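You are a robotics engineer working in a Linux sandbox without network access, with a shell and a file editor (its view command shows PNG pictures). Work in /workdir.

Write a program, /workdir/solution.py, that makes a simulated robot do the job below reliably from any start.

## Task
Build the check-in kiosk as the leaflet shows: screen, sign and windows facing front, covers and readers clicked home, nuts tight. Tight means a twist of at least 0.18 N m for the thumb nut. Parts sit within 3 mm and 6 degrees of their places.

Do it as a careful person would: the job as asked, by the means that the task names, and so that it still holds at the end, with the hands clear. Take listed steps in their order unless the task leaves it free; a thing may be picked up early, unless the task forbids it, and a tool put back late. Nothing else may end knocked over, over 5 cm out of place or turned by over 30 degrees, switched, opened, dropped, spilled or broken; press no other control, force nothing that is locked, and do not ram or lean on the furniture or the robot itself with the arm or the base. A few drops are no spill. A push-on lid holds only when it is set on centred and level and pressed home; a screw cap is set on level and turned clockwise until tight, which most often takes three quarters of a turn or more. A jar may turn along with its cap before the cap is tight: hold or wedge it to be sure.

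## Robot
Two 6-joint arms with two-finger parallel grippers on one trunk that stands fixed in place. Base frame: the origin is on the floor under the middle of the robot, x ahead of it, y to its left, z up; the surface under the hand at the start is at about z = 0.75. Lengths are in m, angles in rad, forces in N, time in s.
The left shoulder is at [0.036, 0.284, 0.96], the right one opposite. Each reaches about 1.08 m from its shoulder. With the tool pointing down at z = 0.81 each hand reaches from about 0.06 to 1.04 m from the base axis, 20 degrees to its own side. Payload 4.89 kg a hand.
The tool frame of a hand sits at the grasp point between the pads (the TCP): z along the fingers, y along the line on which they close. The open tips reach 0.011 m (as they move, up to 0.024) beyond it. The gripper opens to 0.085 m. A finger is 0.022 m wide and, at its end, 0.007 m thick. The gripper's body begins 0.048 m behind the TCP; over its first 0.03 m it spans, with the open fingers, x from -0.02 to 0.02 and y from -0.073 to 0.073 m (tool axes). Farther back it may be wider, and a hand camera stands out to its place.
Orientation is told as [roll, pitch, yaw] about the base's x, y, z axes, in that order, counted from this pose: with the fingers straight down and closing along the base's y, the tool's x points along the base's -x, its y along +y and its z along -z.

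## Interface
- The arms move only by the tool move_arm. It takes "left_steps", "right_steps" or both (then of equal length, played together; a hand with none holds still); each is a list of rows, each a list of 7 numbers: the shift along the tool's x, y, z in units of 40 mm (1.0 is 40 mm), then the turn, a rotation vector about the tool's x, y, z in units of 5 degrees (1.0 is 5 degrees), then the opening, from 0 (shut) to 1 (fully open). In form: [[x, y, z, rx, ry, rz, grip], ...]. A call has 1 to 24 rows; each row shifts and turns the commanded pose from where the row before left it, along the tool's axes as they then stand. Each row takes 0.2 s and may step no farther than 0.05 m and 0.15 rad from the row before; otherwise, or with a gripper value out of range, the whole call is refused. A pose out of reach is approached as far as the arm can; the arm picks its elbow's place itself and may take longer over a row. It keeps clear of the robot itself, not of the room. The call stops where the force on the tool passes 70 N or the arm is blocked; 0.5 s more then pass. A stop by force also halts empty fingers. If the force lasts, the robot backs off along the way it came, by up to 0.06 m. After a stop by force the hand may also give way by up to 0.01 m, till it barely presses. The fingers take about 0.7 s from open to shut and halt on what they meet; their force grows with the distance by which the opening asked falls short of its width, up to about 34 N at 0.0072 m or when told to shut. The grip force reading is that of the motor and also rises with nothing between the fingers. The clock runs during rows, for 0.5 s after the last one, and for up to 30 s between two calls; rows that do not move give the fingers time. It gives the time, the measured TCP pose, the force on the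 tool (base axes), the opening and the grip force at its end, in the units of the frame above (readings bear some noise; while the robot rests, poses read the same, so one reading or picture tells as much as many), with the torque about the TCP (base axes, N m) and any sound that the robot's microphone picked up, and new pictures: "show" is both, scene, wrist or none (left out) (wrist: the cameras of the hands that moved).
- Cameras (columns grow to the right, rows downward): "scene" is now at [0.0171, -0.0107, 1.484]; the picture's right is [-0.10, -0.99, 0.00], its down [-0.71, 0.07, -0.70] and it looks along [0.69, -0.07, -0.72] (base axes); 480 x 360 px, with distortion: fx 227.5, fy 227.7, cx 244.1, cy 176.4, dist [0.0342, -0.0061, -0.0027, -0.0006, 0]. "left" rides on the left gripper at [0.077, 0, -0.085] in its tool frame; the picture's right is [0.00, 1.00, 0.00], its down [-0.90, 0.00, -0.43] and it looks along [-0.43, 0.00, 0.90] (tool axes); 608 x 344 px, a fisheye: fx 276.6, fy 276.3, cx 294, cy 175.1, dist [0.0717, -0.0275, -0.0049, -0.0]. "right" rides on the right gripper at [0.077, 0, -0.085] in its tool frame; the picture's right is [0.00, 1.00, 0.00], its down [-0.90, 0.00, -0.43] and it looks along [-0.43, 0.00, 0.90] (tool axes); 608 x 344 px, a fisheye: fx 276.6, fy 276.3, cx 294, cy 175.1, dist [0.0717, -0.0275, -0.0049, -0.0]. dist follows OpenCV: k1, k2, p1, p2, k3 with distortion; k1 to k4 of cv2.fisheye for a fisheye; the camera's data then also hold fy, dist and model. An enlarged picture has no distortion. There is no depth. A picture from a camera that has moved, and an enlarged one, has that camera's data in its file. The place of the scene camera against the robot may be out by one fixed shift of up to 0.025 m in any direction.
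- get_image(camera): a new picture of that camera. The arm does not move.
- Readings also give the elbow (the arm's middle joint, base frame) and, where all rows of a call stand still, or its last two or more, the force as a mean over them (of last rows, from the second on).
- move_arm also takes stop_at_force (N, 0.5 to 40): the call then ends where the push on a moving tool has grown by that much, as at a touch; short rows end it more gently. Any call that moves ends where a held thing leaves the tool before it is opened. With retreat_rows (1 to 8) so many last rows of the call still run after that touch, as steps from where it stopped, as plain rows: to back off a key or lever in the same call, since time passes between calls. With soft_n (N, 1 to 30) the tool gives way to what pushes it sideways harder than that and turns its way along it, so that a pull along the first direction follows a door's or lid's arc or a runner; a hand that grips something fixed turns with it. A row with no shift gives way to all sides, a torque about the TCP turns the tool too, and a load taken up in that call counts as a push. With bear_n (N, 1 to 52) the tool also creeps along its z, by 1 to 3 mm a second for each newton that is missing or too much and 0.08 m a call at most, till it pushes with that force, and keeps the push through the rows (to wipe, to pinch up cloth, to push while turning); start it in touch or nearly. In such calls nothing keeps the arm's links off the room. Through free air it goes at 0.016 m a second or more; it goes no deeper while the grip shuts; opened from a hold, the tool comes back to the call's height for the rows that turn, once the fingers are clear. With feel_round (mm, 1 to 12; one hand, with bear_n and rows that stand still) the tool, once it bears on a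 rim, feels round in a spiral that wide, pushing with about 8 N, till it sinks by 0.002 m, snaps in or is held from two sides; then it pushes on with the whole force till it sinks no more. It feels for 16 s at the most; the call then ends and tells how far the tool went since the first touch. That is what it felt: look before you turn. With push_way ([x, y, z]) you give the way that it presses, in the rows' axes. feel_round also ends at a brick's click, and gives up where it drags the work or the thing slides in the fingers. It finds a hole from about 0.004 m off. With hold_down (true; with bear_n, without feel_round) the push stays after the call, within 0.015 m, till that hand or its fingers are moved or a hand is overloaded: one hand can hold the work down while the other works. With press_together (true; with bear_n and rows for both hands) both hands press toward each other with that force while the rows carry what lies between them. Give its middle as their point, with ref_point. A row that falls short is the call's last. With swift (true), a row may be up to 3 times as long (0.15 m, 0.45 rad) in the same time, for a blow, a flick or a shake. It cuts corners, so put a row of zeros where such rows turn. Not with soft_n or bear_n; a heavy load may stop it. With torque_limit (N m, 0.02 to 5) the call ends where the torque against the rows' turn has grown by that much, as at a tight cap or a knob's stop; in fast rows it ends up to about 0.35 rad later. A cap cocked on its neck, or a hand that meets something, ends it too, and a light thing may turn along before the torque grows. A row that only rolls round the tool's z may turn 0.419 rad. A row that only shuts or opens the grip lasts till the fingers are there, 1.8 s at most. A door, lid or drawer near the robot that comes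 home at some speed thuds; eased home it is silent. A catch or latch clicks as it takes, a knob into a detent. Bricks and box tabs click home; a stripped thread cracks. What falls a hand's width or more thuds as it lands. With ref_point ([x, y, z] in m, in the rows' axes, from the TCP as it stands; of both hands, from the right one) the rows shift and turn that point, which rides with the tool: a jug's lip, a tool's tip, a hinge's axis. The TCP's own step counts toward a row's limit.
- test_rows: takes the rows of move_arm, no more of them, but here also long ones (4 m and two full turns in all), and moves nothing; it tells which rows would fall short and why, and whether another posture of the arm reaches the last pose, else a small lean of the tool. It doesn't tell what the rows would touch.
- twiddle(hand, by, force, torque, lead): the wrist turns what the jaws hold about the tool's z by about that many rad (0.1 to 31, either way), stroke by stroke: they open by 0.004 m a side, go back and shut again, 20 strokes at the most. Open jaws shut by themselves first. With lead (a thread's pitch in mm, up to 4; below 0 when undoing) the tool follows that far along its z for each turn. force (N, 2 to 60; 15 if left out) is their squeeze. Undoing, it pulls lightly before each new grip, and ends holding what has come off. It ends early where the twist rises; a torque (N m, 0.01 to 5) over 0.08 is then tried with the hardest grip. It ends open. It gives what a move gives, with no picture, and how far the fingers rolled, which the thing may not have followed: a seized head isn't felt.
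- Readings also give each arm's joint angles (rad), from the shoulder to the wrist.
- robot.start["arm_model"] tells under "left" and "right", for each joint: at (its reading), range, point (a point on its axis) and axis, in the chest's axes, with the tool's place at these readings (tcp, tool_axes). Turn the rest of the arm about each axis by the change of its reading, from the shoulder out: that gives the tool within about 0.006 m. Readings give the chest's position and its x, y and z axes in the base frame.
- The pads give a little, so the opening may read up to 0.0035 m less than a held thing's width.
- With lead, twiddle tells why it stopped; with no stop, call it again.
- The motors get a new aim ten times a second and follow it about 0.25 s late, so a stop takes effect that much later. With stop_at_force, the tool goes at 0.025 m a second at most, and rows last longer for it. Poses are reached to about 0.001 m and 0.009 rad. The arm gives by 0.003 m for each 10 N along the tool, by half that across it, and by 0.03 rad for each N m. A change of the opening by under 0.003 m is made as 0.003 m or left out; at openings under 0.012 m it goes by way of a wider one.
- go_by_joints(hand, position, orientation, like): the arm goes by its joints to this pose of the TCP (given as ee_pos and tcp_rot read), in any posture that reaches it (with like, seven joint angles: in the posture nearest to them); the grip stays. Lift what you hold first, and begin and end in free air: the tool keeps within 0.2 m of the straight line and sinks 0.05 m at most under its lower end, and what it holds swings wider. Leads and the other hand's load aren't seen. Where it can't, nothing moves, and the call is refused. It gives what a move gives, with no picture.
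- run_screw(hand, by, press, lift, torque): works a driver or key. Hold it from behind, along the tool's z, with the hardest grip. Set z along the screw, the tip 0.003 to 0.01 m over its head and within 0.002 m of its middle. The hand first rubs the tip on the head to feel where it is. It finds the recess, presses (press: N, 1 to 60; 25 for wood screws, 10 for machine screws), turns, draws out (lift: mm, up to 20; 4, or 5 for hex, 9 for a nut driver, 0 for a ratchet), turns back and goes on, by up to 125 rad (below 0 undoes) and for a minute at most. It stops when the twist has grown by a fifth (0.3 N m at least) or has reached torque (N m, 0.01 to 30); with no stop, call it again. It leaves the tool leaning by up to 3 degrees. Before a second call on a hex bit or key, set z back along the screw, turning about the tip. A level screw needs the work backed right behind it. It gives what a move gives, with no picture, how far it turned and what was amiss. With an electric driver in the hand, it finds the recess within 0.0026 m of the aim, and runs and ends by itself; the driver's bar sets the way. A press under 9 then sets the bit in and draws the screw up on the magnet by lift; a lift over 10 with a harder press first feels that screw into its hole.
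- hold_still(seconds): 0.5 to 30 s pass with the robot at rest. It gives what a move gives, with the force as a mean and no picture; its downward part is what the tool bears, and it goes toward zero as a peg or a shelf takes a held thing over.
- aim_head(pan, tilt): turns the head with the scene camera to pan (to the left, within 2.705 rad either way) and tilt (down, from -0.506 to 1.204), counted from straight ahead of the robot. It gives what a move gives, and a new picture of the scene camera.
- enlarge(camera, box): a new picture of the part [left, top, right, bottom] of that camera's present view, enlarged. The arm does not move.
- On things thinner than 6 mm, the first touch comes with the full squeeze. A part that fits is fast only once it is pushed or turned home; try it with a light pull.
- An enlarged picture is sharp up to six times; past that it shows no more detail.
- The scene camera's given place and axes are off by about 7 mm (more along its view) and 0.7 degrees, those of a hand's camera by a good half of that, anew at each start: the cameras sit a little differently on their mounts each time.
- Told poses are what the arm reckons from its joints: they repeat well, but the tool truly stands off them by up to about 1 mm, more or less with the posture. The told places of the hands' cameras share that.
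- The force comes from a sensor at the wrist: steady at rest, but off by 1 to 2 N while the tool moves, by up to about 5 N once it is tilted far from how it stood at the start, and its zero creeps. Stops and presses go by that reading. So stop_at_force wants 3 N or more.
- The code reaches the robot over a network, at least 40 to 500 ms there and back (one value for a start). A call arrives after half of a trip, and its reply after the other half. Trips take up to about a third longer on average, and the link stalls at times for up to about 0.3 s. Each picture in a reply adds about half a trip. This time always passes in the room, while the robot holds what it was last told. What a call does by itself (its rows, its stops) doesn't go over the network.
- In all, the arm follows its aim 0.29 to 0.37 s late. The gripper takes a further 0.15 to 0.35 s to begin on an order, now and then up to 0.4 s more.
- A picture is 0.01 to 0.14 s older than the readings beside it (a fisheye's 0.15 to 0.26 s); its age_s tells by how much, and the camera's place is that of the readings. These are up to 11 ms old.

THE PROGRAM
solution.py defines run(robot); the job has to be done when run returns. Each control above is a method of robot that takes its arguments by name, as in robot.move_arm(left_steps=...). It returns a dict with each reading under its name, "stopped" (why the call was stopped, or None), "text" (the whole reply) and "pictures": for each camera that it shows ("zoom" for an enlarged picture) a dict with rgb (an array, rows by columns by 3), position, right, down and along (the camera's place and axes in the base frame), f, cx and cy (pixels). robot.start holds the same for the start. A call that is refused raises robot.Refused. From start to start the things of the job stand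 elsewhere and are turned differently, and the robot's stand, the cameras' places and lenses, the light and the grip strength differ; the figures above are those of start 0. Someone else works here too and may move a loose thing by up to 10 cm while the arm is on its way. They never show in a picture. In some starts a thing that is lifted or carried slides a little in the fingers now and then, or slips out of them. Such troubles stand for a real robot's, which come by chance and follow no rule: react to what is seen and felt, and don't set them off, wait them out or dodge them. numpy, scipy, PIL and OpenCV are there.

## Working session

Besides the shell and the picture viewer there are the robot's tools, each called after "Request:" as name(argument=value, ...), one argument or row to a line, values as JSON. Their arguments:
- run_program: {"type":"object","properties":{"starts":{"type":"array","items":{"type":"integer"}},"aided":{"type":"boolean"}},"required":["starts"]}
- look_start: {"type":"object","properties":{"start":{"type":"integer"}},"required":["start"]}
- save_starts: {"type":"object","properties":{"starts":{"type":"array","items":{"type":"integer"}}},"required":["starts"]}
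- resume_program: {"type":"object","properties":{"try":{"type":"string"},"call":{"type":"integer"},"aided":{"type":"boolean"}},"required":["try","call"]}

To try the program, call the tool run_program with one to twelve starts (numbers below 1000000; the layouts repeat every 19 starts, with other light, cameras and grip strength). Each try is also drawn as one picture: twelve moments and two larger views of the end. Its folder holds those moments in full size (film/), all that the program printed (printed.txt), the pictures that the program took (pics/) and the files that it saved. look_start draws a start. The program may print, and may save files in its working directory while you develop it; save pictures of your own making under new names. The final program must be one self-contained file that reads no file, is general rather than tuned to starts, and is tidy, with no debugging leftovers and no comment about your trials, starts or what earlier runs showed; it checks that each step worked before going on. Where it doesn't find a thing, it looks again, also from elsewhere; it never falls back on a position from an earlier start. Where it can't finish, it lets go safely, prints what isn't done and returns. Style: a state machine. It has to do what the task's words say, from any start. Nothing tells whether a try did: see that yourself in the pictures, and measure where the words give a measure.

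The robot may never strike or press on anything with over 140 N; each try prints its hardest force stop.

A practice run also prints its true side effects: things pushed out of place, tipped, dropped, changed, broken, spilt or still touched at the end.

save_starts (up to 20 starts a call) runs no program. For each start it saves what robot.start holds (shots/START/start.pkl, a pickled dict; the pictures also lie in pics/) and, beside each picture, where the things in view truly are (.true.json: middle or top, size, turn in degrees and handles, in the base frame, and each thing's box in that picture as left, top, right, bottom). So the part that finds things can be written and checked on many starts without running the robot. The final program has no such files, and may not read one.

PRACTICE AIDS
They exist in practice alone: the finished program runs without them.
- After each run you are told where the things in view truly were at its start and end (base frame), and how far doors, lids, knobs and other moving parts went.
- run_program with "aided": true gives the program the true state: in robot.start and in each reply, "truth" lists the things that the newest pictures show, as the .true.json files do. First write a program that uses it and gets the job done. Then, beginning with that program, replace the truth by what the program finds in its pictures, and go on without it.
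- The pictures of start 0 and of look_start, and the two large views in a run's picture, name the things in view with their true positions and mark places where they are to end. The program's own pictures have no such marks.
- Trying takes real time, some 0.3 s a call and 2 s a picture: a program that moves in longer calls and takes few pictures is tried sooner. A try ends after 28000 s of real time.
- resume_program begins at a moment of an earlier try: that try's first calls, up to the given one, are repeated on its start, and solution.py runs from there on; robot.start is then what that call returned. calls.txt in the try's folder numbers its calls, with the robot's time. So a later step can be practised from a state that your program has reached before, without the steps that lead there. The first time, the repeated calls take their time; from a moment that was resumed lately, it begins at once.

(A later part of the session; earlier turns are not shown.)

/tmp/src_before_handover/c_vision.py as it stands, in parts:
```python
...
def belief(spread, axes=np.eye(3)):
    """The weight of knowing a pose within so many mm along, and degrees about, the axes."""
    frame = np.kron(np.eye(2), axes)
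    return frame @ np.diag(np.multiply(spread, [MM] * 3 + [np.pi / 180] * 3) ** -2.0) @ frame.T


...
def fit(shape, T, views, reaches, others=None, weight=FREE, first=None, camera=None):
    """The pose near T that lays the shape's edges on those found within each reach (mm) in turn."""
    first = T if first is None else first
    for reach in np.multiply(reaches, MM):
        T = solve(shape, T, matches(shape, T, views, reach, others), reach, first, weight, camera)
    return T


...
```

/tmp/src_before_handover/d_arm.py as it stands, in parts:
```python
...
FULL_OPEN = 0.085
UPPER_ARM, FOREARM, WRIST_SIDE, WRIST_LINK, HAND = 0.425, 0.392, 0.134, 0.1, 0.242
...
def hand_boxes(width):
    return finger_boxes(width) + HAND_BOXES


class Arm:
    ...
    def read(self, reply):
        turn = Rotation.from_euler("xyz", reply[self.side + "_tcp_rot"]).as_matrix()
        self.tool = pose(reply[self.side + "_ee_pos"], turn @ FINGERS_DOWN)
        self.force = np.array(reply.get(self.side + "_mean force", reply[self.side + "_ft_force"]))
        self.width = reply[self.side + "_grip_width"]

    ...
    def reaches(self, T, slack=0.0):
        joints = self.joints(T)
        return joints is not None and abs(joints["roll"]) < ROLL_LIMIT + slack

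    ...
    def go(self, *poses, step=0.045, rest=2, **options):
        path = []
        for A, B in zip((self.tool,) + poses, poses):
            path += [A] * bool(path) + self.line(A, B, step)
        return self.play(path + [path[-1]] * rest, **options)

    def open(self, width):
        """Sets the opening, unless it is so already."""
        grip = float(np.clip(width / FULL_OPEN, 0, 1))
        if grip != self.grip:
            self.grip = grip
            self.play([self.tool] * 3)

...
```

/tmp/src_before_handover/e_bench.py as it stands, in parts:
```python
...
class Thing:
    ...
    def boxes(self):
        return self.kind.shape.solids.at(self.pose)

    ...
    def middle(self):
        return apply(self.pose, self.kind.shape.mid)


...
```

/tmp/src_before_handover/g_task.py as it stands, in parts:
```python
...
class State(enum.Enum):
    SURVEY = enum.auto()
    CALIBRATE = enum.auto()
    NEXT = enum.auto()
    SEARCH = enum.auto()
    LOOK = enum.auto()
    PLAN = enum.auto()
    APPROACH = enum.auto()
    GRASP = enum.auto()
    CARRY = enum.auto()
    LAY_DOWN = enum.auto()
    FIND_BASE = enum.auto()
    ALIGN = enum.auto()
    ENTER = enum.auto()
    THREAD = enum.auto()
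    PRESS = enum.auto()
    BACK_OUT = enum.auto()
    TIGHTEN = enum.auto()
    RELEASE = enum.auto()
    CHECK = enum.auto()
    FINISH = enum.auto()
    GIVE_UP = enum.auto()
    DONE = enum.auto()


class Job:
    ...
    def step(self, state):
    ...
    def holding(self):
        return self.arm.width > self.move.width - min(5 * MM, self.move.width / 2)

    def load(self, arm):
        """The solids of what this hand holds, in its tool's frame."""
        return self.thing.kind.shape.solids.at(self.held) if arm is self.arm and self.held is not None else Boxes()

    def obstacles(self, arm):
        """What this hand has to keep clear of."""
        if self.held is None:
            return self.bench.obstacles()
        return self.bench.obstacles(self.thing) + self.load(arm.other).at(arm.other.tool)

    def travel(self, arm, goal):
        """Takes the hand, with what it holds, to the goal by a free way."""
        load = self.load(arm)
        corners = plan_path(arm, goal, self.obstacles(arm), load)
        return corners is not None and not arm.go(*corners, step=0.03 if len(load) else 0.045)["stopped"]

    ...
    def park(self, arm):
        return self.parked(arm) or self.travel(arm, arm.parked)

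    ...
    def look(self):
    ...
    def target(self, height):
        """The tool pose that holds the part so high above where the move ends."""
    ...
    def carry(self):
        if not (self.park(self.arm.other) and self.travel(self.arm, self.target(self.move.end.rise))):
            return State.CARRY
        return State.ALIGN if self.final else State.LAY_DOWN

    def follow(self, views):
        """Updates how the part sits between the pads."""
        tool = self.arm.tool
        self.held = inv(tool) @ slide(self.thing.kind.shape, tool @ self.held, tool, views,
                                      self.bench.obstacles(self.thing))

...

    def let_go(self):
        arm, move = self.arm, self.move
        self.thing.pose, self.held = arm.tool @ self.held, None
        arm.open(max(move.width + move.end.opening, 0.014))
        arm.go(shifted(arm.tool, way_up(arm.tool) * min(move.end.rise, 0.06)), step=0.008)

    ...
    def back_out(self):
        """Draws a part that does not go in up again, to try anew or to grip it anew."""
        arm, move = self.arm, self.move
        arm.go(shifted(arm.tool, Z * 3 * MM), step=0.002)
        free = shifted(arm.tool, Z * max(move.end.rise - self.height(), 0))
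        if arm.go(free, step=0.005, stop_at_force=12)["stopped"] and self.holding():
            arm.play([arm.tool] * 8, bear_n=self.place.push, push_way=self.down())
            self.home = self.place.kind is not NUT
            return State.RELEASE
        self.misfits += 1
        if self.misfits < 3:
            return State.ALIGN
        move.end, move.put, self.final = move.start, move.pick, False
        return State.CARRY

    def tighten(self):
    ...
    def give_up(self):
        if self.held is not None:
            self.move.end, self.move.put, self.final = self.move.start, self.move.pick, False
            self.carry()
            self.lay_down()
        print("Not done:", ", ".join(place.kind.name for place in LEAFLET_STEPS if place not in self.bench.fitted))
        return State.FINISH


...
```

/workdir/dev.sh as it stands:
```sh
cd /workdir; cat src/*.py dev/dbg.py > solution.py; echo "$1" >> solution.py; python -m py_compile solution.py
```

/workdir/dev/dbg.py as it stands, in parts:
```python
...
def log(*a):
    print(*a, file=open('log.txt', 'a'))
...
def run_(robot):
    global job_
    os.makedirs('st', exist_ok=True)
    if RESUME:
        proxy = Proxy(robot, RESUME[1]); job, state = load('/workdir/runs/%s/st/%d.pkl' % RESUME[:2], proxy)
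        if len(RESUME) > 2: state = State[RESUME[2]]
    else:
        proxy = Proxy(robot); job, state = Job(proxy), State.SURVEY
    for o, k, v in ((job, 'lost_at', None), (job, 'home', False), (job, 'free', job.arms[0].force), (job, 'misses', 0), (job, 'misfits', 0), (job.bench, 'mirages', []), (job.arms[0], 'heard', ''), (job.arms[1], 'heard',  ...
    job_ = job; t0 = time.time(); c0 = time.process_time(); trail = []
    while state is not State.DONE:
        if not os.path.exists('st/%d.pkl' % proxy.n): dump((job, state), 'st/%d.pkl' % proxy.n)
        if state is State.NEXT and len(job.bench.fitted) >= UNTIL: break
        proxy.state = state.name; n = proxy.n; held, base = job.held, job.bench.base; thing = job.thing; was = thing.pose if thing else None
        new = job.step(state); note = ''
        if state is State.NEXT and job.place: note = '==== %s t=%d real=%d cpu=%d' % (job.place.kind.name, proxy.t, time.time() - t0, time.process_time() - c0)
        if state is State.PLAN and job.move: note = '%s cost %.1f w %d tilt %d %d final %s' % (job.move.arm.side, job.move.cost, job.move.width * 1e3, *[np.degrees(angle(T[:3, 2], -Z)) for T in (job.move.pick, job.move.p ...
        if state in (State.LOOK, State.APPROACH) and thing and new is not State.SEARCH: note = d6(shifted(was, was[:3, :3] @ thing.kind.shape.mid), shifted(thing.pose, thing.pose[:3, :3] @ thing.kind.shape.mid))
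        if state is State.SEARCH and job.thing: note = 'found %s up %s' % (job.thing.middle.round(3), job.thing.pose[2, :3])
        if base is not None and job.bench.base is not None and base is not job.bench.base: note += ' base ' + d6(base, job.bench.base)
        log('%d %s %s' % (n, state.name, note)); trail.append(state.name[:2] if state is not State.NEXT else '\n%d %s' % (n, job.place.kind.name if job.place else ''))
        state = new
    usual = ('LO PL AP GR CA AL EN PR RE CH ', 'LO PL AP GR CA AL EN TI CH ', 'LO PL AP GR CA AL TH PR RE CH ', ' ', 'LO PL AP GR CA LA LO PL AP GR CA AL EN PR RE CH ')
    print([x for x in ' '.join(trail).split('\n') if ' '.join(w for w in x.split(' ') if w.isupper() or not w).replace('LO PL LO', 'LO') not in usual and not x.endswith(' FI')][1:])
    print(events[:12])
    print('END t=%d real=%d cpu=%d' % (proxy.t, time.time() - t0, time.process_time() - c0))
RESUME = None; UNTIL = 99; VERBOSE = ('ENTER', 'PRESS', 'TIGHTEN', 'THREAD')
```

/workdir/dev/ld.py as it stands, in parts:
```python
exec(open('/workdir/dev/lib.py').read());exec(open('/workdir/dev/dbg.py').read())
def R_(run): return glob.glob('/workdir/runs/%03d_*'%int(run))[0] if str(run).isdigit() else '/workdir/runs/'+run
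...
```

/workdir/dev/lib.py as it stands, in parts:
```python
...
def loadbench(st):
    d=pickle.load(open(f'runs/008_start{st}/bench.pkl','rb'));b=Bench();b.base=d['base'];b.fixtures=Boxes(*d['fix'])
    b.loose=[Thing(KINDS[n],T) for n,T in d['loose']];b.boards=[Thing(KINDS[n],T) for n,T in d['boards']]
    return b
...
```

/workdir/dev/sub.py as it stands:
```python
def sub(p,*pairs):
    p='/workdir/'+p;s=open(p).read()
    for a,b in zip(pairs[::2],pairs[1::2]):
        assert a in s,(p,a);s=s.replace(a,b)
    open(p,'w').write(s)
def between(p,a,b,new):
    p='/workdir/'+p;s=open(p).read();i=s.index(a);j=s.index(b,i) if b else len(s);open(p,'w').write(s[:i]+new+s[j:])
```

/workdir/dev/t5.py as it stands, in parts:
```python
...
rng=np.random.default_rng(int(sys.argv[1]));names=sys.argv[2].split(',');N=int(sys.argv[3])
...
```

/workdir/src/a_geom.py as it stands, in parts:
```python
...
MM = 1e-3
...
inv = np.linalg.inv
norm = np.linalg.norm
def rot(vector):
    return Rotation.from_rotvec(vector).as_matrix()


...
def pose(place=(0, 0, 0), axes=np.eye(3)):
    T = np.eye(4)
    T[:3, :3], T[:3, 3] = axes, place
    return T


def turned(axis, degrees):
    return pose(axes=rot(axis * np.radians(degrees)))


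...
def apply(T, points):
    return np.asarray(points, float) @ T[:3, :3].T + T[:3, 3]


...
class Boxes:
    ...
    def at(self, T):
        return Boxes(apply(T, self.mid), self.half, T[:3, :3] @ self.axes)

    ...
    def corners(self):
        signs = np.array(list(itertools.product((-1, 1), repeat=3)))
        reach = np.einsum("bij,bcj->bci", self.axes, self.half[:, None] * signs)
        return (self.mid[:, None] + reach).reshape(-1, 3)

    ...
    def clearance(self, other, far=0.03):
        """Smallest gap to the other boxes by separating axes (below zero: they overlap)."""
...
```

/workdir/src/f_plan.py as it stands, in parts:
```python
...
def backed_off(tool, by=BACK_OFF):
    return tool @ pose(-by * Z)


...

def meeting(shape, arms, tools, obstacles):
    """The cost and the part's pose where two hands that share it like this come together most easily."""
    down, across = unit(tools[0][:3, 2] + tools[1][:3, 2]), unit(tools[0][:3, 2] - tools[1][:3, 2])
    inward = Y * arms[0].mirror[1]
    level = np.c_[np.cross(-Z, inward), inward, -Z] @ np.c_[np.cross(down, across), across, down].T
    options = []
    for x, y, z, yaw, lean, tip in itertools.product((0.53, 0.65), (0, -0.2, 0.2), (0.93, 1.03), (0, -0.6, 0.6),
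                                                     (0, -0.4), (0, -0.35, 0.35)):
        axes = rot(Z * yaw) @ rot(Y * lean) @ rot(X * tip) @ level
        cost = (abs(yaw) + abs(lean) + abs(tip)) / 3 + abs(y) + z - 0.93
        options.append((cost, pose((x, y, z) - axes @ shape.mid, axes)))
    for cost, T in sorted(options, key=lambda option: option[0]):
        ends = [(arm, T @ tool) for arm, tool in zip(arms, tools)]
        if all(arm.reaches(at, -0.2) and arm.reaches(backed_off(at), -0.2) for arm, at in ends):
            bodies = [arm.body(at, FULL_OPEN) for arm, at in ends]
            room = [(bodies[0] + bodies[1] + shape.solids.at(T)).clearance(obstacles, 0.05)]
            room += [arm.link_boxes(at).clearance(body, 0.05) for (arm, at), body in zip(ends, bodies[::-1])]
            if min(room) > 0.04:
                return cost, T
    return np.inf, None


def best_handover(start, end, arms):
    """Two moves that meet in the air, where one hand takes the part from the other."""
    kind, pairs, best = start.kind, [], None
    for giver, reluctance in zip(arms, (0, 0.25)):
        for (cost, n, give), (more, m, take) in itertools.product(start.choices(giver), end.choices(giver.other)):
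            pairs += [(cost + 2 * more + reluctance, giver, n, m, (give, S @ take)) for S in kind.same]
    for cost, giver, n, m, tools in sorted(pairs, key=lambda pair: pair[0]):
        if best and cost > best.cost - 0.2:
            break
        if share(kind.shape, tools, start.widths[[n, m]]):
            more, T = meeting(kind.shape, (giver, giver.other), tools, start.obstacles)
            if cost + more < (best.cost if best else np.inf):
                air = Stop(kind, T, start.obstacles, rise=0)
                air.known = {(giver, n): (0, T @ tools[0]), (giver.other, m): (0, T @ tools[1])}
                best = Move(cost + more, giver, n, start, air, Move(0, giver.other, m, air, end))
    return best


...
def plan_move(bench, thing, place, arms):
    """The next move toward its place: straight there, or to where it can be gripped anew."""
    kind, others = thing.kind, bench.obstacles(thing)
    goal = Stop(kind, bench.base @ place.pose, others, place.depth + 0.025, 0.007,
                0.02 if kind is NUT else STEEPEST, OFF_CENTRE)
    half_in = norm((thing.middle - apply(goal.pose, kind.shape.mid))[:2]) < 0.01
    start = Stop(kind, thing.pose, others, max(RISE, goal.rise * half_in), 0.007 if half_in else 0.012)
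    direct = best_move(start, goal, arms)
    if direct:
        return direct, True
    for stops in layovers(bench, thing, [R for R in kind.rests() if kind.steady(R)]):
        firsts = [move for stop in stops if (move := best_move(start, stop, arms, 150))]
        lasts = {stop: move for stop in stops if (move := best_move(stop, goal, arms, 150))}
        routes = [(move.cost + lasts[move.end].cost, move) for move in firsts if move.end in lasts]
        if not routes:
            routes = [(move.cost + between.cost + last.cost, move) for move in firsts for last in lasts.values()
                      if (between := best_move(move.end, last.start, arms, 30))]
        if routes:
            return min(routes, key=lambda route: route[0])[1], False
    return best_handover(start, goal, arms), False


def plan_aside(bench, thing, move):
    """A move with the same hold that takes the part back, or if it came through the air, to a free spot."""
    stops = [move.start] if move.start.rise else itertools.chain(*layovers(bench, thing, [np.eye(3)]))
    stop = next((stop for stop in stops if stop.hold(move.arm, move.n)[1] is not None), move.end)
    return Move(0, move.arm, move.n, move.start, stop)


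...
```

```bash
cd /workdir; cat > /tmp/e4.py <<'EOF'
exec(open('/workdir/dev/sub.py').read())
sub('src/g_task.py',
'    LAY_DOWN = enum.auto()\n','    LAY_DOWN = enum.auto()\n    HAND_OVER = enum.auto()\n',
'''        return State.ALIGN if self.final else State.LAY_DOWN
''','''        return State.ALIGN if self.final else State.HAND_OVER if self.move.sequel else State.LAY_DOWN
''',
'''    def let_go(self):''','''    def hand_over(self):
        giver, taker, sequel, shape = self.arm, self.arm.other, self.move.sequel, self.thing.kind.shape
        grip, radius = inv(sequel.start.pose) @ sequel.pick, norm(shape.size) / 2 + 0.015
        if not self.travel(taker, backed_off(giver.tool @ self.held @ grip)):
            return State.HAND_OVER
        taker.open(sequel.width + 0.016)
        views = [arm.look(apply(giver.tool @ self.held, shape.mid), radius) for arm in (giver, taker)]
        self.follow(views)
        T = fit(shape, giver.tool @ self.held, views[1:], (3, 2, 1.5, 1), weight=belief((2, 2, 2, 0.4, 0.4, 0.4)))
        taker.go(backed_off(T @ grip), rest=0)
        if self.holding() and not taker.go(T @ grip, step=0.005, stop_at_force=5)["stopped"]:
            taker.open(0)
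            if abs(taker.width - sequel.width) < 2.5 * MM:
                giver.open(self.move.width + 0.016)
                giver.go(backed_off(giver.tool), step=0.008)
                self.arm, self.move, self.held, self.final = taker, sequel, inv(grip), True
                return State.CARRY
            taker.open(sequel.width + 0.016)
        taker.go(backed_off(taker.tool), step=0.008)
        return State.HAND_OVER

    def let_go(self):''',
'''        move.end, move.put, self.final = move.start, move.pick, False
        return State.CARRY
''','''        self.move, self.final = plan_aside(self.bench, self.thing, move), False
        return State.CARRY
''',
'''            self.move.end, self.move.put, self.final = self.move.start, self.move.pick, False
''','''            self.move, self.final = plan_aside(self.bench, self.thing, self.move), False
''')
sub('dev/dbg.py',
"    job_ = job; t0","    if job.move is not None: job.move.__dict__.setdefault('sequel', None)\n    job_ = job; t0",
"        new = job.step(state); note = ''\n","""        if state is State.CARRY and job.held is not None and DROPS and job.place.kind.name in DROPS: drop(job, DROPS.pop(job.place.kind.name))
        new = job.step(state); note = ''
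""",
"RESUME = None;","""def drop(job, how):
    # lets the part go on purpose, part of the way to its place: how = (share of the way, roll about the part's length in degrees[, dx, dy, z])
    arm = job.arm; rng = np.random.default_rng(SEED + arm.robot.n); s, roll = how[:2] if how else (rng.uniform(0.15, 0.95), rng.uniform(-25, 25))
    job.park(arm.other); goal = job.target(job.move.end.rise)
    p = arm.tool[:3, 3] * (1 - s) + goal[:3, 3] * s
    if how and len(how) > 2: p = p + (*how[2:4], 0)
    for z in np.arange(how[4] if how and len(how) > 4 else max(arm.tool[2, 3], goal[2, 3]), 1.25, 0.02):
        axes = (arm.tool if s < .5 else goal)[:3, :3]; T = pose((*p[:2], z), rot(axes @ job.held[:3, 0] * np.radians(roll)) @ axes)
        if (hand_boxes(arm.width) + job.load(arm)).at(T).clearance(job.obstacles(arm)) > 0.02 and job.travel(arm, T): break
    arm.open(job.move.width + 0.012); arm.open(0); log('    DROPPED at', arm.tool[:3, 3].round(3), s, roll)
DROPS = {}; SEED = 0
RESUME = None;""",
"job.final)\n","job.final) + (' HAND' if job.move.sequel else '')\n",
"VERBOSE = ('ENTER',","VERBOSE = ('HAND_OVER', 'ENTER',")
EOF
python /tmp/e4.py; grep -n "====" runs/022_start9/log.txt runs/022_start4/log.txt | cut -c1-90
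```

```text
runs/022_start9/log.txt:3:100 NEXT ==== power pack t=134 real=239 cpu=65
runs/022_start9/log.txt:20:130 NEXT ==== ballast block t=226 real=277 cpu=69
runs/022_start9/log.txt:37:159 NEXT ==== ballast block t=283 real=306 cpu=72
runs/022_start9/log.txt:54:192 NEXT ==== ballast cover t=347 real=339 cpu=75
runs/022_start9/log.txt:73:228 NEXT ==== post t=425 real=382 cpu=80
runs/022_start9/log.txt:90:258 NEXT ==== post t=489 real=420 cpu=87
runs/022_start9/log.txt:107:288 NEXT ==== sill t=551 real=454 cpu=92
runs/022_start9/log.txt:125:319 NEXT ==== tablet t=618 real=491 cpu=96
runs/022_start9/log.txt:143:351 NEXT ==== rail t=692 real=535 cpu=100
runs/022_start9/log.txt:162:386 NEXT ==== thumb nut t=765 real=575 cpu=107
runs/022_start9/log.txt:181:418 NEXT ==== thumb nut t=988 real=702 cpu=110
runs/022_start9/log.txt:200:448 NEXT ==== sign t=1214 real=849 cpu=112
runs/022_start9/log.txt:219:484 NEXT ==== stylus holder t=1287 real=893 cpu=117
runs/022_start9/log.txt:236:515 NEXT ==== label roll t=1350 real=929 cpu=120
runs/022_start9/log.txt:253:544 NEXT ==== orange reader t=1404 real=963 cpu=124
runs/022_start9/log.txt:278:598 NEXT ==== blue reader t=1523 real=1041 cpu=135
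runs/022_start9/log.txt:295:630 NEXT ==== printer cover t=1589 real=1083 cpu=141
runs/022_start9/log.txt:312:662 NEXT ==== stylus t=1656 real=1127 cpu=148
runs/022_start4/log.txt:3:102 NEXT ==== power pack t=142 real=252 cpu=68
runs/022_start4/log.txt:20:131 NEXT ==== ballast block t=229 real=288 cpu=72
runs/022_start4/log.txt:37:161 NEXT ==== ballast block t=289 real=320 cpu=76
runs/022_start4/log.txt:54:191 NEXT ==== ballast cover t=352 real=354 cpu=79
runs/022_start4/log.txt:71:222 NEXT ==== post t=417 real=389 cpu=83
runs/022_start4/log.txt:88:251 NEXT ==== post t=478 real=426 cpu=90
runs/022_start4/log.txt:105:281 NEXT ==== sill t=541 real=460 cpu=95
runs/022_start4/log.txt:125:312 NEXT ==== tablet t=608 real=497 cpu=99
runs/022_start4/log.txt:143:345 NEXT ==== rail t=680 real=540 cpu=104
runs/022_start4/log.txt:160:375 NEXT ==== thumb nut t=744 real=576 cpu=109
runs/022_start4/log.txt:184:410 NEXT ==== thumb nut t=993 real=726 cpu=112
runs/022_start4/log.txt:206:444 NEXT ==== sign t=1221 real=866 cpu=115
runs/022_start4/log.txt:223:479 NEXT ==== stylus holder t=1297 real=914 cpu=119
runs/022_start4/log.txt:240:511 NEXT ==== label roll t=1377 real=961 cpu=123
runs/022_start4/log.txt:257:542 NEXT ==== orange reader t=1448 real=1006 cpu=127
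runs/022_start4/log.txt:282:598 NEXT ==== blue reader t=1588 real=1098 cpu=140
runs/022_start4/log.txt:299:630 NEXT ==== printer cover t=1663 real=1145 cpu=146
runs/022_start4/log.txt:316:663 NEXT ==== stylus t=1736 real=1191 cpu=153
```

```bash
cd /workdir; ./dev.sh "RESUME=('022_start4',191);DROPS={'ballast cover':(0.25,65),'sill':(0.25,65),'rail':(0.25,70),'sign':(0.25,30),'thumb nut':(0.3,60),'stylus':(0.4,30)}"; ls runs/022_start4/st/191.pkl
```

```text
runs/022_start4/st/191.pkl
```

Request:
resume_program(
  try="022_start4",
  call=191,
  aided=true,
)

```text
start 4: the program ran to its end; ended at 1243 s after 483 calls; force stops 0; side effects: kiosk nut1 on the floor; picture: runs/024_start4/film.png
truly, at the start (base frame, m): kiosk base middle [0.723, -0.002, 0.772], turned 92.0 degrees; ballast block middle [0.562, -0.059, 0.765], turned -22.0 degrees; ballast block middle [0.762, -0.412, 0.774], turned -21.0 degrees; power pack middle [0.628, -0.415, 0.774], turned 135.0 degrees; frame post middle [0.765, 0.408, 0.845], turned -90.0 degrees; frame post middle [0.765, 0.216, 0.845], turned -90.0 degrees; tablet sill middle [0.65, 0.312, 0.767], turned -90.0 degrees; check-in tablet middle [0.83, 0.312, 0.811], turned -90.0 degrees; frame rail middle [0.703, 0.312, 0.769], turned -90.0 degrees; header sign middle [0.765, 0.312, 0.782], turned -90.0 degrees; label roll middle [0.543, -0.126, 0.764], turned -44.0 degrees; stylus holder middle [0.795, -0.352, 0.779], turned 35.0 degrees; stylus middle [0.817, -0.237, 0.806], turned -90.0 degrees; ballast cover middle [0.585, 0.312, 0.777], turned -90.0 degrees; thumb nut middle [0.577, -0.285, 0.766], turned -178.0 degrees; thumb nut middle [0.593, -0.352, 0.766], turned -90.0 degrees
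truly, at the end (base frame, m): kiosk base middle [0.723, -0.002, 0.772], turned 92.0 degrees; ballast block middle [0.658, -0.075, 0.779], turned 92.0 degrees; ballast block middle [0.653, 0.066, 0.779], turned 92.0 degrees; frame post middle [0.72, 0.09, 0.85], turned 92.0 degrees; frame post middle [0.727, -0.093, 0.85], turned -88.0 degrees; tablet sill middle [0.723, -0.001, 0.8], turned -88.0 degrees; check-in tablet middle [0.723, -0.002, 0.86], turned 92.0 degrees; frame rail middle [0.723, -0.001, 0.924], turned 92.0 degrees; header sign middle [0.765, 0.312, 0.782], turned -90.0 degrees; label roll middle [0.543, -0.126, 0.764], turned -44.0 degrees; stylus holder middle [0.795, -0.352, 0.779], turned 35.0 degrees; stylus middle [0.817, -0.237, 0.806], turned -90.0 degrees; ballast cover middle [0.655, -0.004, 0.782], turned 92.0 degrees; thumb nut middle [-0.011, -0.341, 0.007], turned -74.0 degrees; thumb nut middle [0.593, -0.352, 0.766], turned -90.0 degrees; printer cover middle [0.739, -0.312, 0.779], turned -90.0 degrees
Not done: thumb nut, thumb nut, sign, stylus holder, label roll, orange reader, blue reader, printer cover, stylus
['284 sill LO PL AP GR CA SE LO PL AP GR CA AL TH PR RE CH ', '408 rail LO PL AP GR CA SE LO PL AP GR CA AL TH PR RE CH ']
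['334 OFF sill [ 0.3  0.9 -1.3] tilt 0/180', '337 OFF sill [-0.1  0.8 -2.1] tilt 0/180']
END t=1242 real=494 cpu=119
```

```bash
cd /workdir; cut -c1-200 runs/024_start4/log.txt
```

```text
191 NEXT ==== ballast cover t=0 real=0 cpu=0
191 LOOK [ 0.  -0.9  0.6] [ 0.2 -0.3 -0.1]
196 PLAN left cost 0.2 w 45 tilt 0 0 final True
196 APPROACH [ 0.4  0.  -0.8] [ 0.  0. -0.]
199 GRASP 
    DROPPED at [0.602 0.234 0.926] 0.25 65
203 CARRY 
    follow 0.39>0.73/58 0.48>0.85/223 [ 0.3 -0.2 -1.1] [-0.4 -0.2 -0.2] kiosk 0.84/239 0.75/637
    follow 0.71>0.71/55 0.87>0.89/218 [-0.3 -0.2 -0.2] [-0.1  0.1  0.1] kiosk 0.85/212 0.71/520
208 ALIGN  base [-1.2 -1.  -1.7] [ 0.   0.  -0.2]
    #218 move  h=27.1 F=[-0.  -0.3  0.2] M=[0.02 0.02 0.02] w=44.7  
217 ENTER 
    #219 move stop_at_force=8 h=2.0 F=[-0.  -0.1  0.3] M=[-0.01  0.02  0.03] w=44.7  
    #220 move bear_n=34 h=0.4 F=[-7.4  4.3 26.5] M=[0.03 0.06 0.1 ] w=44.7  snap
218 PRESS 
220 RELEASE 
    in_place True [ 0.2 -0.2  0.9] [ 0.1  0.  -0.3]
222 CHECK  base [ 0.1  0.2 -0.1] [ 0. -0. -0.]
225 NEXT ==== post t=427 real=36 cpu=5
225 LOOK [-0.  -0.8  0. ] [-0.1 -0.2 -0.7]
230 PLAN left cost 0.2 w 21 tilt 0 0 final True
230 APPROACH [-0.1  0.  -0.1] [-0.  -0.   0.3]
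233 GRASP 
237 CARRY 
    follow 0.70>0.71/316 0.24>0.71/294 [ 1.6 -0.3 -0.6] [-0.1 -0.3  0.1] kiosk 0.84/283 0.76/651
    follow 0.72>0.76/204 0.71>0.71/293 [-0.1 -0.1  0. ] [-0.  -0.3  0.4] kiosk 0.79/64 0.76/648
238 ALIGN  base [ 0.1  0.1 -0.9] [ 0.1  0.1 -0. ]
    #247 move  h=24.5 F=[-0.2  0.3 -0.7] M=[-0.1  -0.01  0.01] w=22.0  
246 ENTER 
    #248 move stop_at_force=8 h=2.8 F=[ 0.2  0.2 -0.3] M=[-0.07  0.06  0.02] w=22.0  
    #249 move bear_n=20 h=0.8 F=[-2.2  2.  15. ] M=[0.   0.19 0.  ] w=22.0  
247 PRESS 
249 RELEASE 
    in_place True [ 0.1  0.3 -0. ] [-0.3  0.1  0.1]
251 CHECK  base [ 0.4 -0.1  0. ] [ 0.  0. -0.]
254 NEXT ==== post t=490 real=70 cpu=13
254 LOOK [-0.3 -0.5  0.7] [-0.2 -0.2  0.2]
259 PLAN left cost 0.2 w 21 tilt 0 0 final True
259 APPROACH [0.2 0.  0. ] [0.  0.1 0.3]
262 GRASP 
266 CARRY 
    follow 0.76>0.79/291 0.66>0.71/309 [-0.4 -0.1  0.5] [-0.1  0.1 -0.1] kiosk 0.84/278 0.80/365
    follow 0.77>0.78/203 0.64>0.69/309 [ 0.4 -0.1  0. ] [ 0.  -0.2 -0.2] kiosk 0.67/67 0.80/353
268 ALIGN  base [-0.2  0.  -0.4] [-0.   0.   0.1]
    #277 move  h=24.3 F=[-0.6  0.9 -1.1] M=[-0.12 -0.11  0.  ] w=22.0  
276 ENTER 
    #278 move stop_at_force=8 h=1.9 F=[ 0.4 -0.6 -1. ] M=[0.05 0.05 0.01] w=22.0  
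    #279 move bear_n=20 h=0.6 F=[-2.4  1.2 15.8] M=[ 0.02  0.23 -0.02] w=22.0  
277 PRESS 
279 RELEASE 
    in_place True [-0.2  0.2  0.1] [ 0.1 -0.1  0.4]
281 CHECK  base [-0.1 -0.7  0. ] [ 0.  0. -0.]
284 NEXT ==== sill t=554 real=101 cpu=18
284 LOOK [ 0.2 -0.5 -0.1] [ 0.5 -5.5  0.1]
289 PLAN left cost 1.6 w 20 tilt 8 7 final True
289 APPROACH [ 0.4 -0.4 -0.8] [ 0.2 -0.1  0.1]
292 GRASP 
    #298 move  h=nan F=[-2.6  1.1 -2.2] M=[-0.12  0.21  0.27] w=31.9  thud
    DROPPED at [0.664 0.236 0.969] 0.25 65
296 CARRY 
299 SEARCH found [0.624 0.231 0.766] up [0.003 0.052 0.999]
318 LOOK [ 0.1 -1.2  0.7] [ 0. -3.  0.]
322 PLAN left cost 1.5 w 20 tilt 7 7 final True
322 APPROACH [-0.1  0.4 -0.7] [ 0.  -0.  -0.1]
325 GRASP 
329 CARRY 
    follow 0.67>0.89/66 0.75>0.77/178 [ 0.4 -0.6  0.2] [0.1 0.1 0. ] kiosk 0.80/319 0.76/583
    334 OFF sill [ 0.3  0.9 -1.3] tilt 0/180
    follow 0.89>0.87/68 0.76>0.77/177 [ 0.4 -0.1  0.3] [0.1 0.  0.1] kiosk 0.83/313 0.75/590
    337 OFF sill [-0.1  0.8 -2.1] tilt 0/180
330 ALIGN  base [-0.   1.1  0.5] [ 0. -0. -0.]
    #339 move  h=129.1 F=[-0.8  0.7  0.1] M=[-0.11 -0.12 -0.02] w=20.0  
    #340 move  h=122.5 F=[-0.3  1.   0.6] M=[-0.21 -0.05  0.03] w=20.0  
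    #341 move  h=120.4 F=[-0.3  0.4  0.3] M=[-0.12 -0.1   0.  ] w=20.0  
    #342 move  h=120.0 F=[-0.5  1.2 -0.2] M=[-0.21 -0.06  0.01] w=20.0  
    #343 move  h=119.9 F=[0.3 0.2 2.4] M=[ 0.15 -0.08 -0.05] w=20.0  
    #344 move  h=118.9 F=[-0.7  0.7 -0.5] M=[-0.05 -0.11  0.  ] w=20.0  
    #345 move  h=121.0 F=[-0.8  0.6 -0.4] M=[-0.12 -0.14 -0.03] w=20.0  
    #346 move  h=119.8 F=[-0.3 -0.3  4.4] M=[ 0.3  -0.13 -0.08] w=20.0  
    #347 move  h=118.9 F=[-0.1  0.4  0.9] M=[-0.03 -0.11 -0.02] w=20.0  
    #348 move  h=119.7 F=[-0.9  0.5 -0.9] M=[-0.05 -0.15  0.  ] w=20.0  
    #349 move  h=119.5 F=[-0.2  0.5  2. ] M=[ 0.16 -0.02 -0.01] w=20.0  
    #350 move  h=119.1 F=[-0.5  0.7 -0.9] M=[-0.09 -0.09  0.  ] w=20.0  
    #351 move  h=120.6 F=[-0.6  1.  -0.8] M=[-0.09 -0.16  0.  ] w=20.0  
    #352 move  h=119.8 F=[-0.2  0.4  2.6] M=[ 0.13 -0.11 -0.02] w=20.0  
    #353 move  h=119.1 F=[-0.6  0.4  0.4] M=[-0.11 -0.06 -0.01] w=20.0  
    #354 move  h=120.3 F=[-0.3  0.2 -0.2] M=[ 0.   -0.03 -0.01] w=20.0  
    #355 move  h=117.9 F=[-0.4  0.4 -0. ] M=[-0.08 -0.12 -0.02] w=20.0  
    #356 move  h=117.6 F=[-0.2  0.4 -0.6] M=[-0.08 -0.07  0.01] w=20.0  
    #357 move  h=115.0 F=[-0.8  0.4 -0.6] M=[-0.06 -0.11  0.01] w=20.0  
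338 THREAD 
    #358 move stop_at_force=8 h=86.4 F=[-0.5  0.8  0. ] M=[-0.15 -0.07  0.03] w=20.0  
    #359 move stop_at_force=8 h=58.3 F=[-0.8  0.5 -0.2] M=[-0.1  -0.1   0.03] w=20.0  
    #360 move stop_at_force=8 h=30.2 F=[-0.1  0.7 -0.3] M=[-0.19  0.    0.05] w=20.0  
    #361 move stop_at_force=8 h=2.0 F=[-1.3  0.4  0.3] M=[-0.18 -0.12  0.03] w=20.0  
    #362 move bear_n=8 h=-0.2 F=[-2.8  1.5  6.1] M=[-0.1  -0.07  0.11] w=20.0  
357 PRESS 
362 RELEASE 
    in_place True [ 0.2  0.6 -0.3] [-0.2  1.9 -0.1]
364 CHECK  base [-0.1 -0.4  0.1] [-0.  0. -0.]
367 NEXT ==== tablet t=716 real=184 cpu=34
367 LOOK [-0.1  0.   0.7] [-0.2 -0.8  0.1]
374 PLAN left cost 0.2 w 9 tilt 0 0 final True
374 APPROACH [ 0.6 -0.1 -0.3] [-0.   0.  -0.2]
377 GRASP 
381 CARRY 
    follow 0.58>0.86/47 0.83>0.92/220 [-0.1 -0.   0.2] [-0.7 -0.1 -0. ] kiosk 0.80/480 0.74/575
    follow 0.85>0.85/47 0.90>0.93/219 [0.2 0.1 0.1] [-0.2 -0.   0. ] kiosk 0.80/474 0.75/586
383 ALIGN  base [ 0.2  0.1 -0.4] [0.  0.  0.1]
    #392 move  h=113.0 F=[-0.1  0.6 -2.1] M=[-0.12 -0.04  0.02] w=8.7  
    #393 move  h=107.6 F=[-0.3  0.2 -2.3] M=[-0.06 -0.1   0.03] w=8.7  
    #394 move  h=105.3 F=[ 0.1  0.4 -2.6] M=[-0.04 -0.07  0.03] w=8.7  
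    #395 move  h=104.3 F=[ 0.1  0.4 -1.6] M=[-0.06  0.    0.02] w=8.7  
    #396 move  h=102.3 F=[ 0.5  0.6 -2.2] M=[-0.06  0.03 -0.01] w=8.7  
    #397 move  h=101.1 F=[ 0.1  0.6 -1.9] M=[-0.06 -0.03  0.04] w=8.7  
    #398 move  h=98.6 F=[ 0.4  0.5 -2.3] M=[-0.02 -0.07  0.02] w=8.7  
391 THREAD 
    #399 move stop_at_force=8 h=71.0 F=[ 0.7  0.2 -2.3] M=[-0.03  0.01  0.04] w=8.7  
    #400 move stop_at_force=8 h=43.1 F=[ 0.3  0.4 -2.5] M=[-0.07 -0.04  0.01] w=8.7  
    #401 move stop_at_force=8 h=15.1 F=[ 0.6  1.  -2.1] M=[-0.13 -0.05 -0.02] w=8.7  
    #402 move stop_at_force=8 h=1.6 F=[ 0.2  0.  -2.1] M=[ 0.   -0.05 -0.01] w=8.7  
    #403 move bear_n=8 h=0.0 F=[-1.1  1.1  4.5] M=[-0.05 -0.06 -0.03] w=8.7  
398 PRESS 
403 RELEASE 
    in_place True [ 0.3  1.1 -0.1] [ 0.3 -0.5  0.7]
405 CHECK  base [0.  0.1 0.3] [ 0. -0. -0.]
408 NEXT ==== rail t=806 real=229 cpu=42
408 LOOK [-0.1 -1.2  1.9] [-0.1 -0.4 -0.1]
413 PLAN left cost 0.9 w 24 tilt 0 0 final True
413 APPROACH [ 0.5  0.2 -1.3] [0.  0.  0.1]
416 GRASP 
    DROPPED at [0.703 0.312 0.831] 0.25 70
420 CARRY 
422 SEARCH found [0.703 0.313 0.768] up [0.004 0.009 1.   ]
437 LOOK [-0.1 -0.7  0.8] [-0.2 -0.5 -0. ]
441 PLAN left cost 1.0 w 24 tilt 0 0 final True
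441 APPROACH [ 0.5 -0.1 -1.1] [-0. -0.  0.]
444 GRASP 
448 CARRY 
    follow 0.36>0.85/227 0.69>0.84/335 [-0.4 -1.2 -1.3] [-0.2 -0.1  0.3] kiosk 0.80/338 0.75/505
    follow 0.86>0.87/221 0.88>0.88/337 [0.  0.  0.2] [-0.1 -0.   0. ] kiosk 0.84/325 0.76/549
450 ALIGN  base [ 0.2 -0.1  0.3] [-0. -0.  0.]
    #459 move  h=28.9 F=[ 0.4  0.8 -0.6] M=[-0.15  0.05  0.01] w=24.1  
    #460 move  h=23.3 F=[-0.3  0.4 -0.4] M=[-0.05 -0.07  0.01] w=24.1  
    #461 move  h=21.2 F=[-0.1  0.4 -0.5] M=[-0.05 -0.07 -0.01] w=24.1  
    #462 move  h=20.9 F=[ 0.   0.4 -0.8] M=[-0.04 -0.05  0.  ] w=24.1  
    #463 move  h=18.2 F=[-0.4  0.4 -0.3] M=[-0.04 -0.11  0.01] w=24.1  
    #464 move  h=17.3 F=[ 0.   0.3 -0.5] M=[-0.03 -0.01  0.01] w=24.1  
    #465 move  h=14.5 F=[-0.1  0.8  0.4] M=[-0.13 -0.04 -0.01] w=24.1  
458 THREAD 
    #466 move stop_at_force=8 h=2.5 F=[ 0.1 -0.1 -1. ] M=[-0.01 -0.01  0.  ] w=24.1  
    #467 move bear_n=10 h=0.1 F=[-1.2  1.   8.5] M=[-0.04  0.02  0.  ] w=24.1  
465 PRESS 
467 RELEASE 
    in_place True [-0.3  0.   0.4] [ 0.  -0.3  0.2]
469 CHECK  base [ 0.1  0.3 -0.1] [-0.  0.  0.]
472 NEXT ==== thumb nut t=952 real=317 cpu=74
472 LOOK [ 0.2  0.4 -0.4] [ 1.   0.3 22.9]
477 PLAN right cost 0.5 w 27 tilt 0 0 final True
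477 APPROACH [0.1 0.  0. ] [0.  0.  0.3]
480 GRASP 
    #486 move  h=nan F=[ 2.7 -0.6 -2.7] M=[0.39 0.14 0.37] w=39.7  thud, thud
    #487 move  h=nan F=[ 2.8 -0.6 -2.6] M=[0.36 0.13 0.32] w=0.0  thud
    DROPPED at [ 0.622 -0.227  0.988] 0.3 60
484 CARRY 
487 SEARCH 
500 SEARCH found [0.328 0.085 0.818] up [-0.046 -0.044  0.998]
534 LOOK 
538 SEARCH found [0.322 0.089 0.798] up [ 0.012 -0.098  0.995]
603 LOOK 
608 SEARCH 
673 SEARCH 
673 GIVE_UP 
673 FINISH 
```

View /workdir/runs/024_start4/film.png

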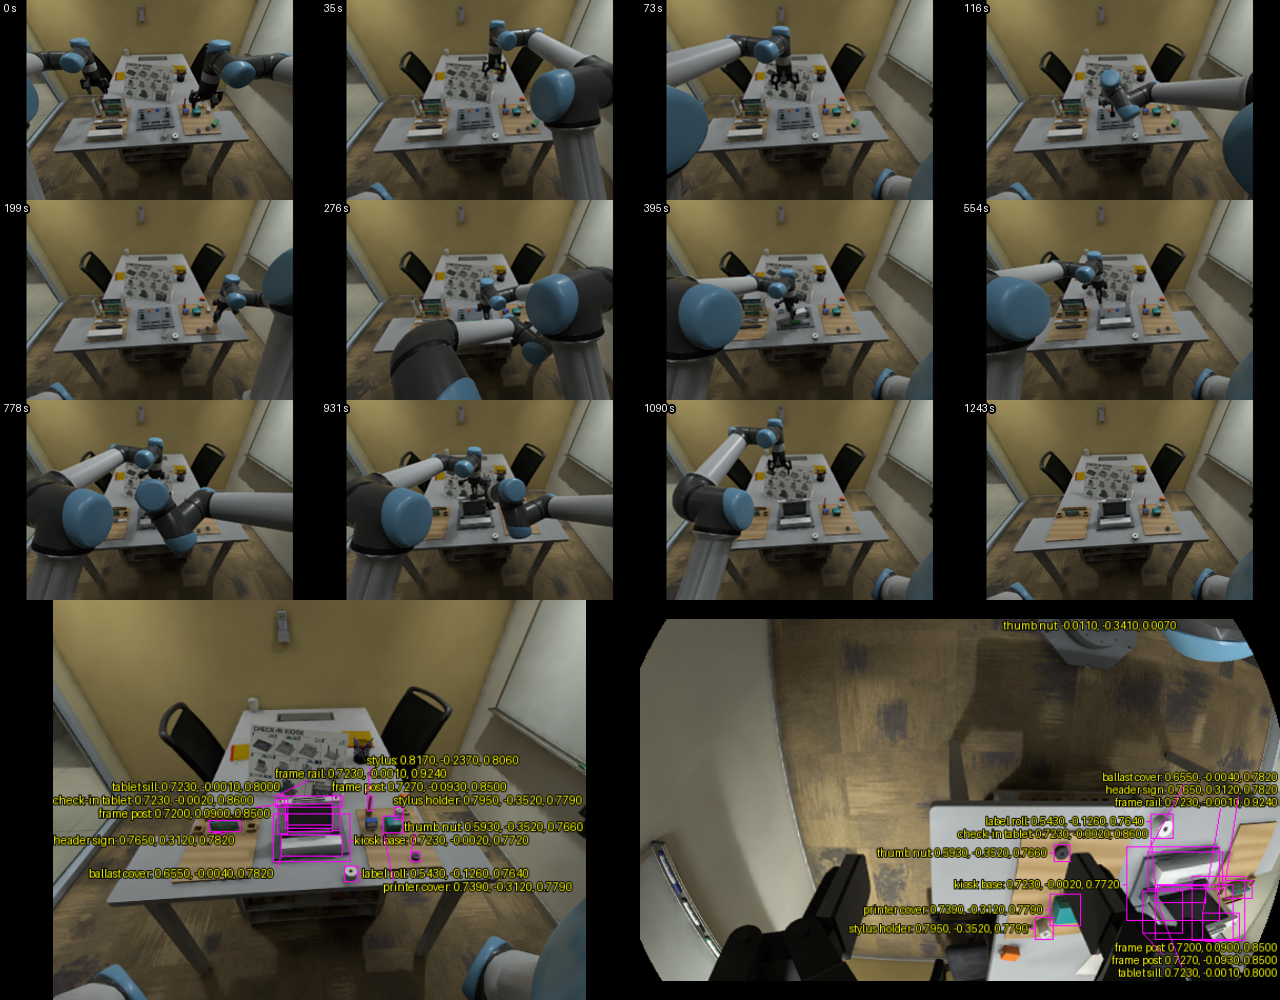

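```bash
cd /workdir; cat > /tmp/e5.py <<'EOF'
exec(open('/workdir/dev/sub.py').read())
sub('src/f_plan.py',
'def meeting(shape, arms, tools, obstacles):','def meeting(shape, arms, tools, obstacles, base):',
'''    for x, y, z, yaw, lean, tip in itertools.product((0.53, 0.65), (0, -0.2, 0.2), (0.93, 1.03), (0, -0.6, 0.6),
                                                     (0, -0.4), (0, -0.35, 0.35)):
        axes = rot(Z * yaw) @ rot(Y * lean) @ rot(X * tip) @ level
        cost = (abs(yaw) + abs(lean) + abs(tip)) / 3 + abs(y) + z - 0.93
        options.append((cost, pose((x, y, z) - axes @ shape.mid, axes)))
''','''    for x, y, z, yaw, lean, tip in itertools.product((-0.06, -0.12), (0, -0.19, 0.19), (0.14, 0.22, 0.3),
                                                     (0, -0.6, 0.6), (0, -0.4), (0, -0.35, 0.35)):
        axes = rot(Z * yaw) @ rot(Y * lean) @ rot(X * tip) @ level
        cost = (abs(yaw) + abs(lean) + abs(tip)) / 3 + 2 * (z - x - 0.2)
        options.append((cost, pose(base[:3, 3] + (x, y, z) - axes @ shape.mid, axes)))
''',
'def best_handover(start, end, arms):','def best_handover(start, end, arms, base):',
'tools, start.obstacles)\n','tools, start.obstacles, base)\n',
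'best_handover(start, goal, arms)','best_handover(start, goal, arms, bench.base)',
'cost > best.cost - 0.2','cost > best.cost - 0.4')
between('dev/dbg.py','def drop(job','DROPS = {}','''def drop(job, how):
    # lets the part go on purpose: how = (share of the way to its place, roll about its length in degrees, height or None)
    arm = job.arm; rng = np.random.default_rng(SEED + arm.robot.n); s, roll, low = how or (rng.uniform(0.15, 0.95), rng.uniform(-25, 25), None)
    job.park(arm.other); goal = job.target(job.move.end.rise)
    p = arm.tool[:3, 3] * (1 - s) + goal[:3, 3] * s; p[0] = max(p[0], job.bench.base[0, 3] - .09)
    for z, sign in itertools.product(np.arange(low or max(arm.tool[2, 3], goal[2, 3]), 1.25, 0.02), (1, -1)):
        axes = (arm.tool if s < .5 else goal)[:3, :3]; T = pose((*p[:2], z), rot(axes @ (job.held[:3, 0] if not job.thing.kind.round else Y) * np.radians(roll * sign)) @ axes)
        if arm.reaches(T) and arm.reaches(backed_off(T)) and (hand_boxes(FULL_OPEN) + job.load(arm)).at(T).clearance(job.obstacles(arm)) > 0.012 and job.travel(arm, T): break
    arm.open(job.move.width + 0.02)
    if abs(roll) > 25 and not job.thing.kind.round: arm.go(backed_off(arm.tool) @ turned(Z, 0), step=0.03); arm.go(pose(arm.tool[:3, 3] + .05 * Z, axes))
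    arm.open(0); log('    DROPPED at', arm.tool[:3, 3].round(3), s, roll)
''')
EOF
python /tmp/e5.py; OMP_NUM_THREADS=1 timeout 500 python dev/t5.py 1 "sign,rail,ballast cover" 4; cat > /tmp/t.py <<'EOF'
exec(open('/workdir/dev/ld.py').read())
for f in sorted(glob.glob('runs/008_start*/bench.pkl')):
    st=f.split('start')[1].split('/')[0];b=loadbench(st)
    print(st,b.base[:2,3],[ (bd.boxes.corners()[:,0].min().round(3),bd.pose[:2,3]) for bd in b.boards],min(t.middle[0] for t in b.loose).round(3))
EOF
python /tmp/t.py
```

```text
022_start6 sign up [-0. -1.  0.] at [0.54 0.21 0.76] room 30: 7.8s left cost 4.8 w 46 tilt 0 24 hand at [ 0.52 -0.27  0.88] give [32.  0. 23.] take [-16.  -0.  28.] w 6 tilt 65 7
022_start4 sign up [-0. -1.  0.] at [0.68 0.34 0.76] room 30: 4.8s left cost 4.9 w 46 tilt 0 65 hand at [0.6  0.2  0.87] give [-32.   0.  23.] take [16. -0. 28.] w 6 tilt 24 7
022_start4 sign up [0. 1. 0.] at [0.87 0.12 0.75] room 29: 5.2s left cost 4.8 w 46 tilt 0 45 hand at [ 0.61 -0.18  0.87] give [-32.  -0.  23.] take [16. -0. 28.] w 6 tilt 45 7
022_start6 sign up [-0. -1.  0.] at [0.55 0.07 0.76] room 16: 5.7s left cost 4.8 w 46 tilt 0 24 hand at [ 0.52 -0.27  0.88] give [32.  0. 23.] take [-16.  -0.  28.] w 6 tilt 65 7
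021_start15 rail up [0. 0. 1.] at [0.67 0.05 0.77] room 30: 3.8s right cost 1.2 w 24 tilt 0 0 direct
022_start9 rail up [0. 0. 1.] at [0.63 0.14 0.77] room -1: 0.3s right cost 1.1 w 24 tilt 0 0 direct
022_start9 rail up [0. 1. 0.] at [0.66 0.1  0.77] room 30: 6.3s left cost 3.1 w 12 tilt 0 49 hand at [ 0.65 -0.34  0.96] give [82. -9.  6.] take [-0. -0. -3.] w 24 tilt 49 0
022_start11 rail up [0. 1. 0.] at [0.58 0.24 0.77] room 30: 2.4s left cost 2.8 w 12 tilt 0 45 hand at [0.62 0.08 0.88] give [72. -5.  6.] take [-0.  0. -3.] w 24 tilt 45 0
021_start15 ballast cover up [0. 0. 1.] at [0.6  0.19 0.78] room 30: 1.2s right cost 0.5 w 45 tilt 0 0 direct
022_start11 ballast cover up [0. 1. 0.] at [0.69 0.03 0.79] room 30: 1.1s left cost 2.0 w 36 tilt 0 45 hand at [ 0.62 -0.1   0.88] give [ 65. -10.  18.] take [-0. -0.  7.] w 45 tilt 45 0
020_start2 ballast cover up [ 0.  0. -1.] at [0.5  0.34 0.77] room 30: 1.1s left cost 3.5 w 45 tilt 30 74 hand at [ 0.62 -0.2   0.97] give [-80.   0.  23.] take [-0.  0.  7.] w 45 tilt 75 0
022_start11 ballast cover up [0. 0. 1.] at [0.54 0.13 0.78] room 8: 0.0s left cost 0.2 w 45 tilt 0 0 directTraceback (most recent call last):
  File "/tmp/t.py", line 3, in <module>
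    st=f.split('start')[1].split('/')[0];b=loadbench(st)
                                           ~~~~~~~~~^^^^
  File "<string>", line 33, in loadbench
KeyError: 'frame board'
```

```bash
cd /workdir; ./dev.sh "RESUME=('022_start4',191);DROPS={'ballast cover':(0.3,65,.85),'sill':(0.4,65,.82),'rail':(0.4,70,.82),'sign':(0.4,30,.85),'thumb nut':(0.3,55,.8),'stylus':(0.4,30,.85)}"
```

```text
(no output)
```

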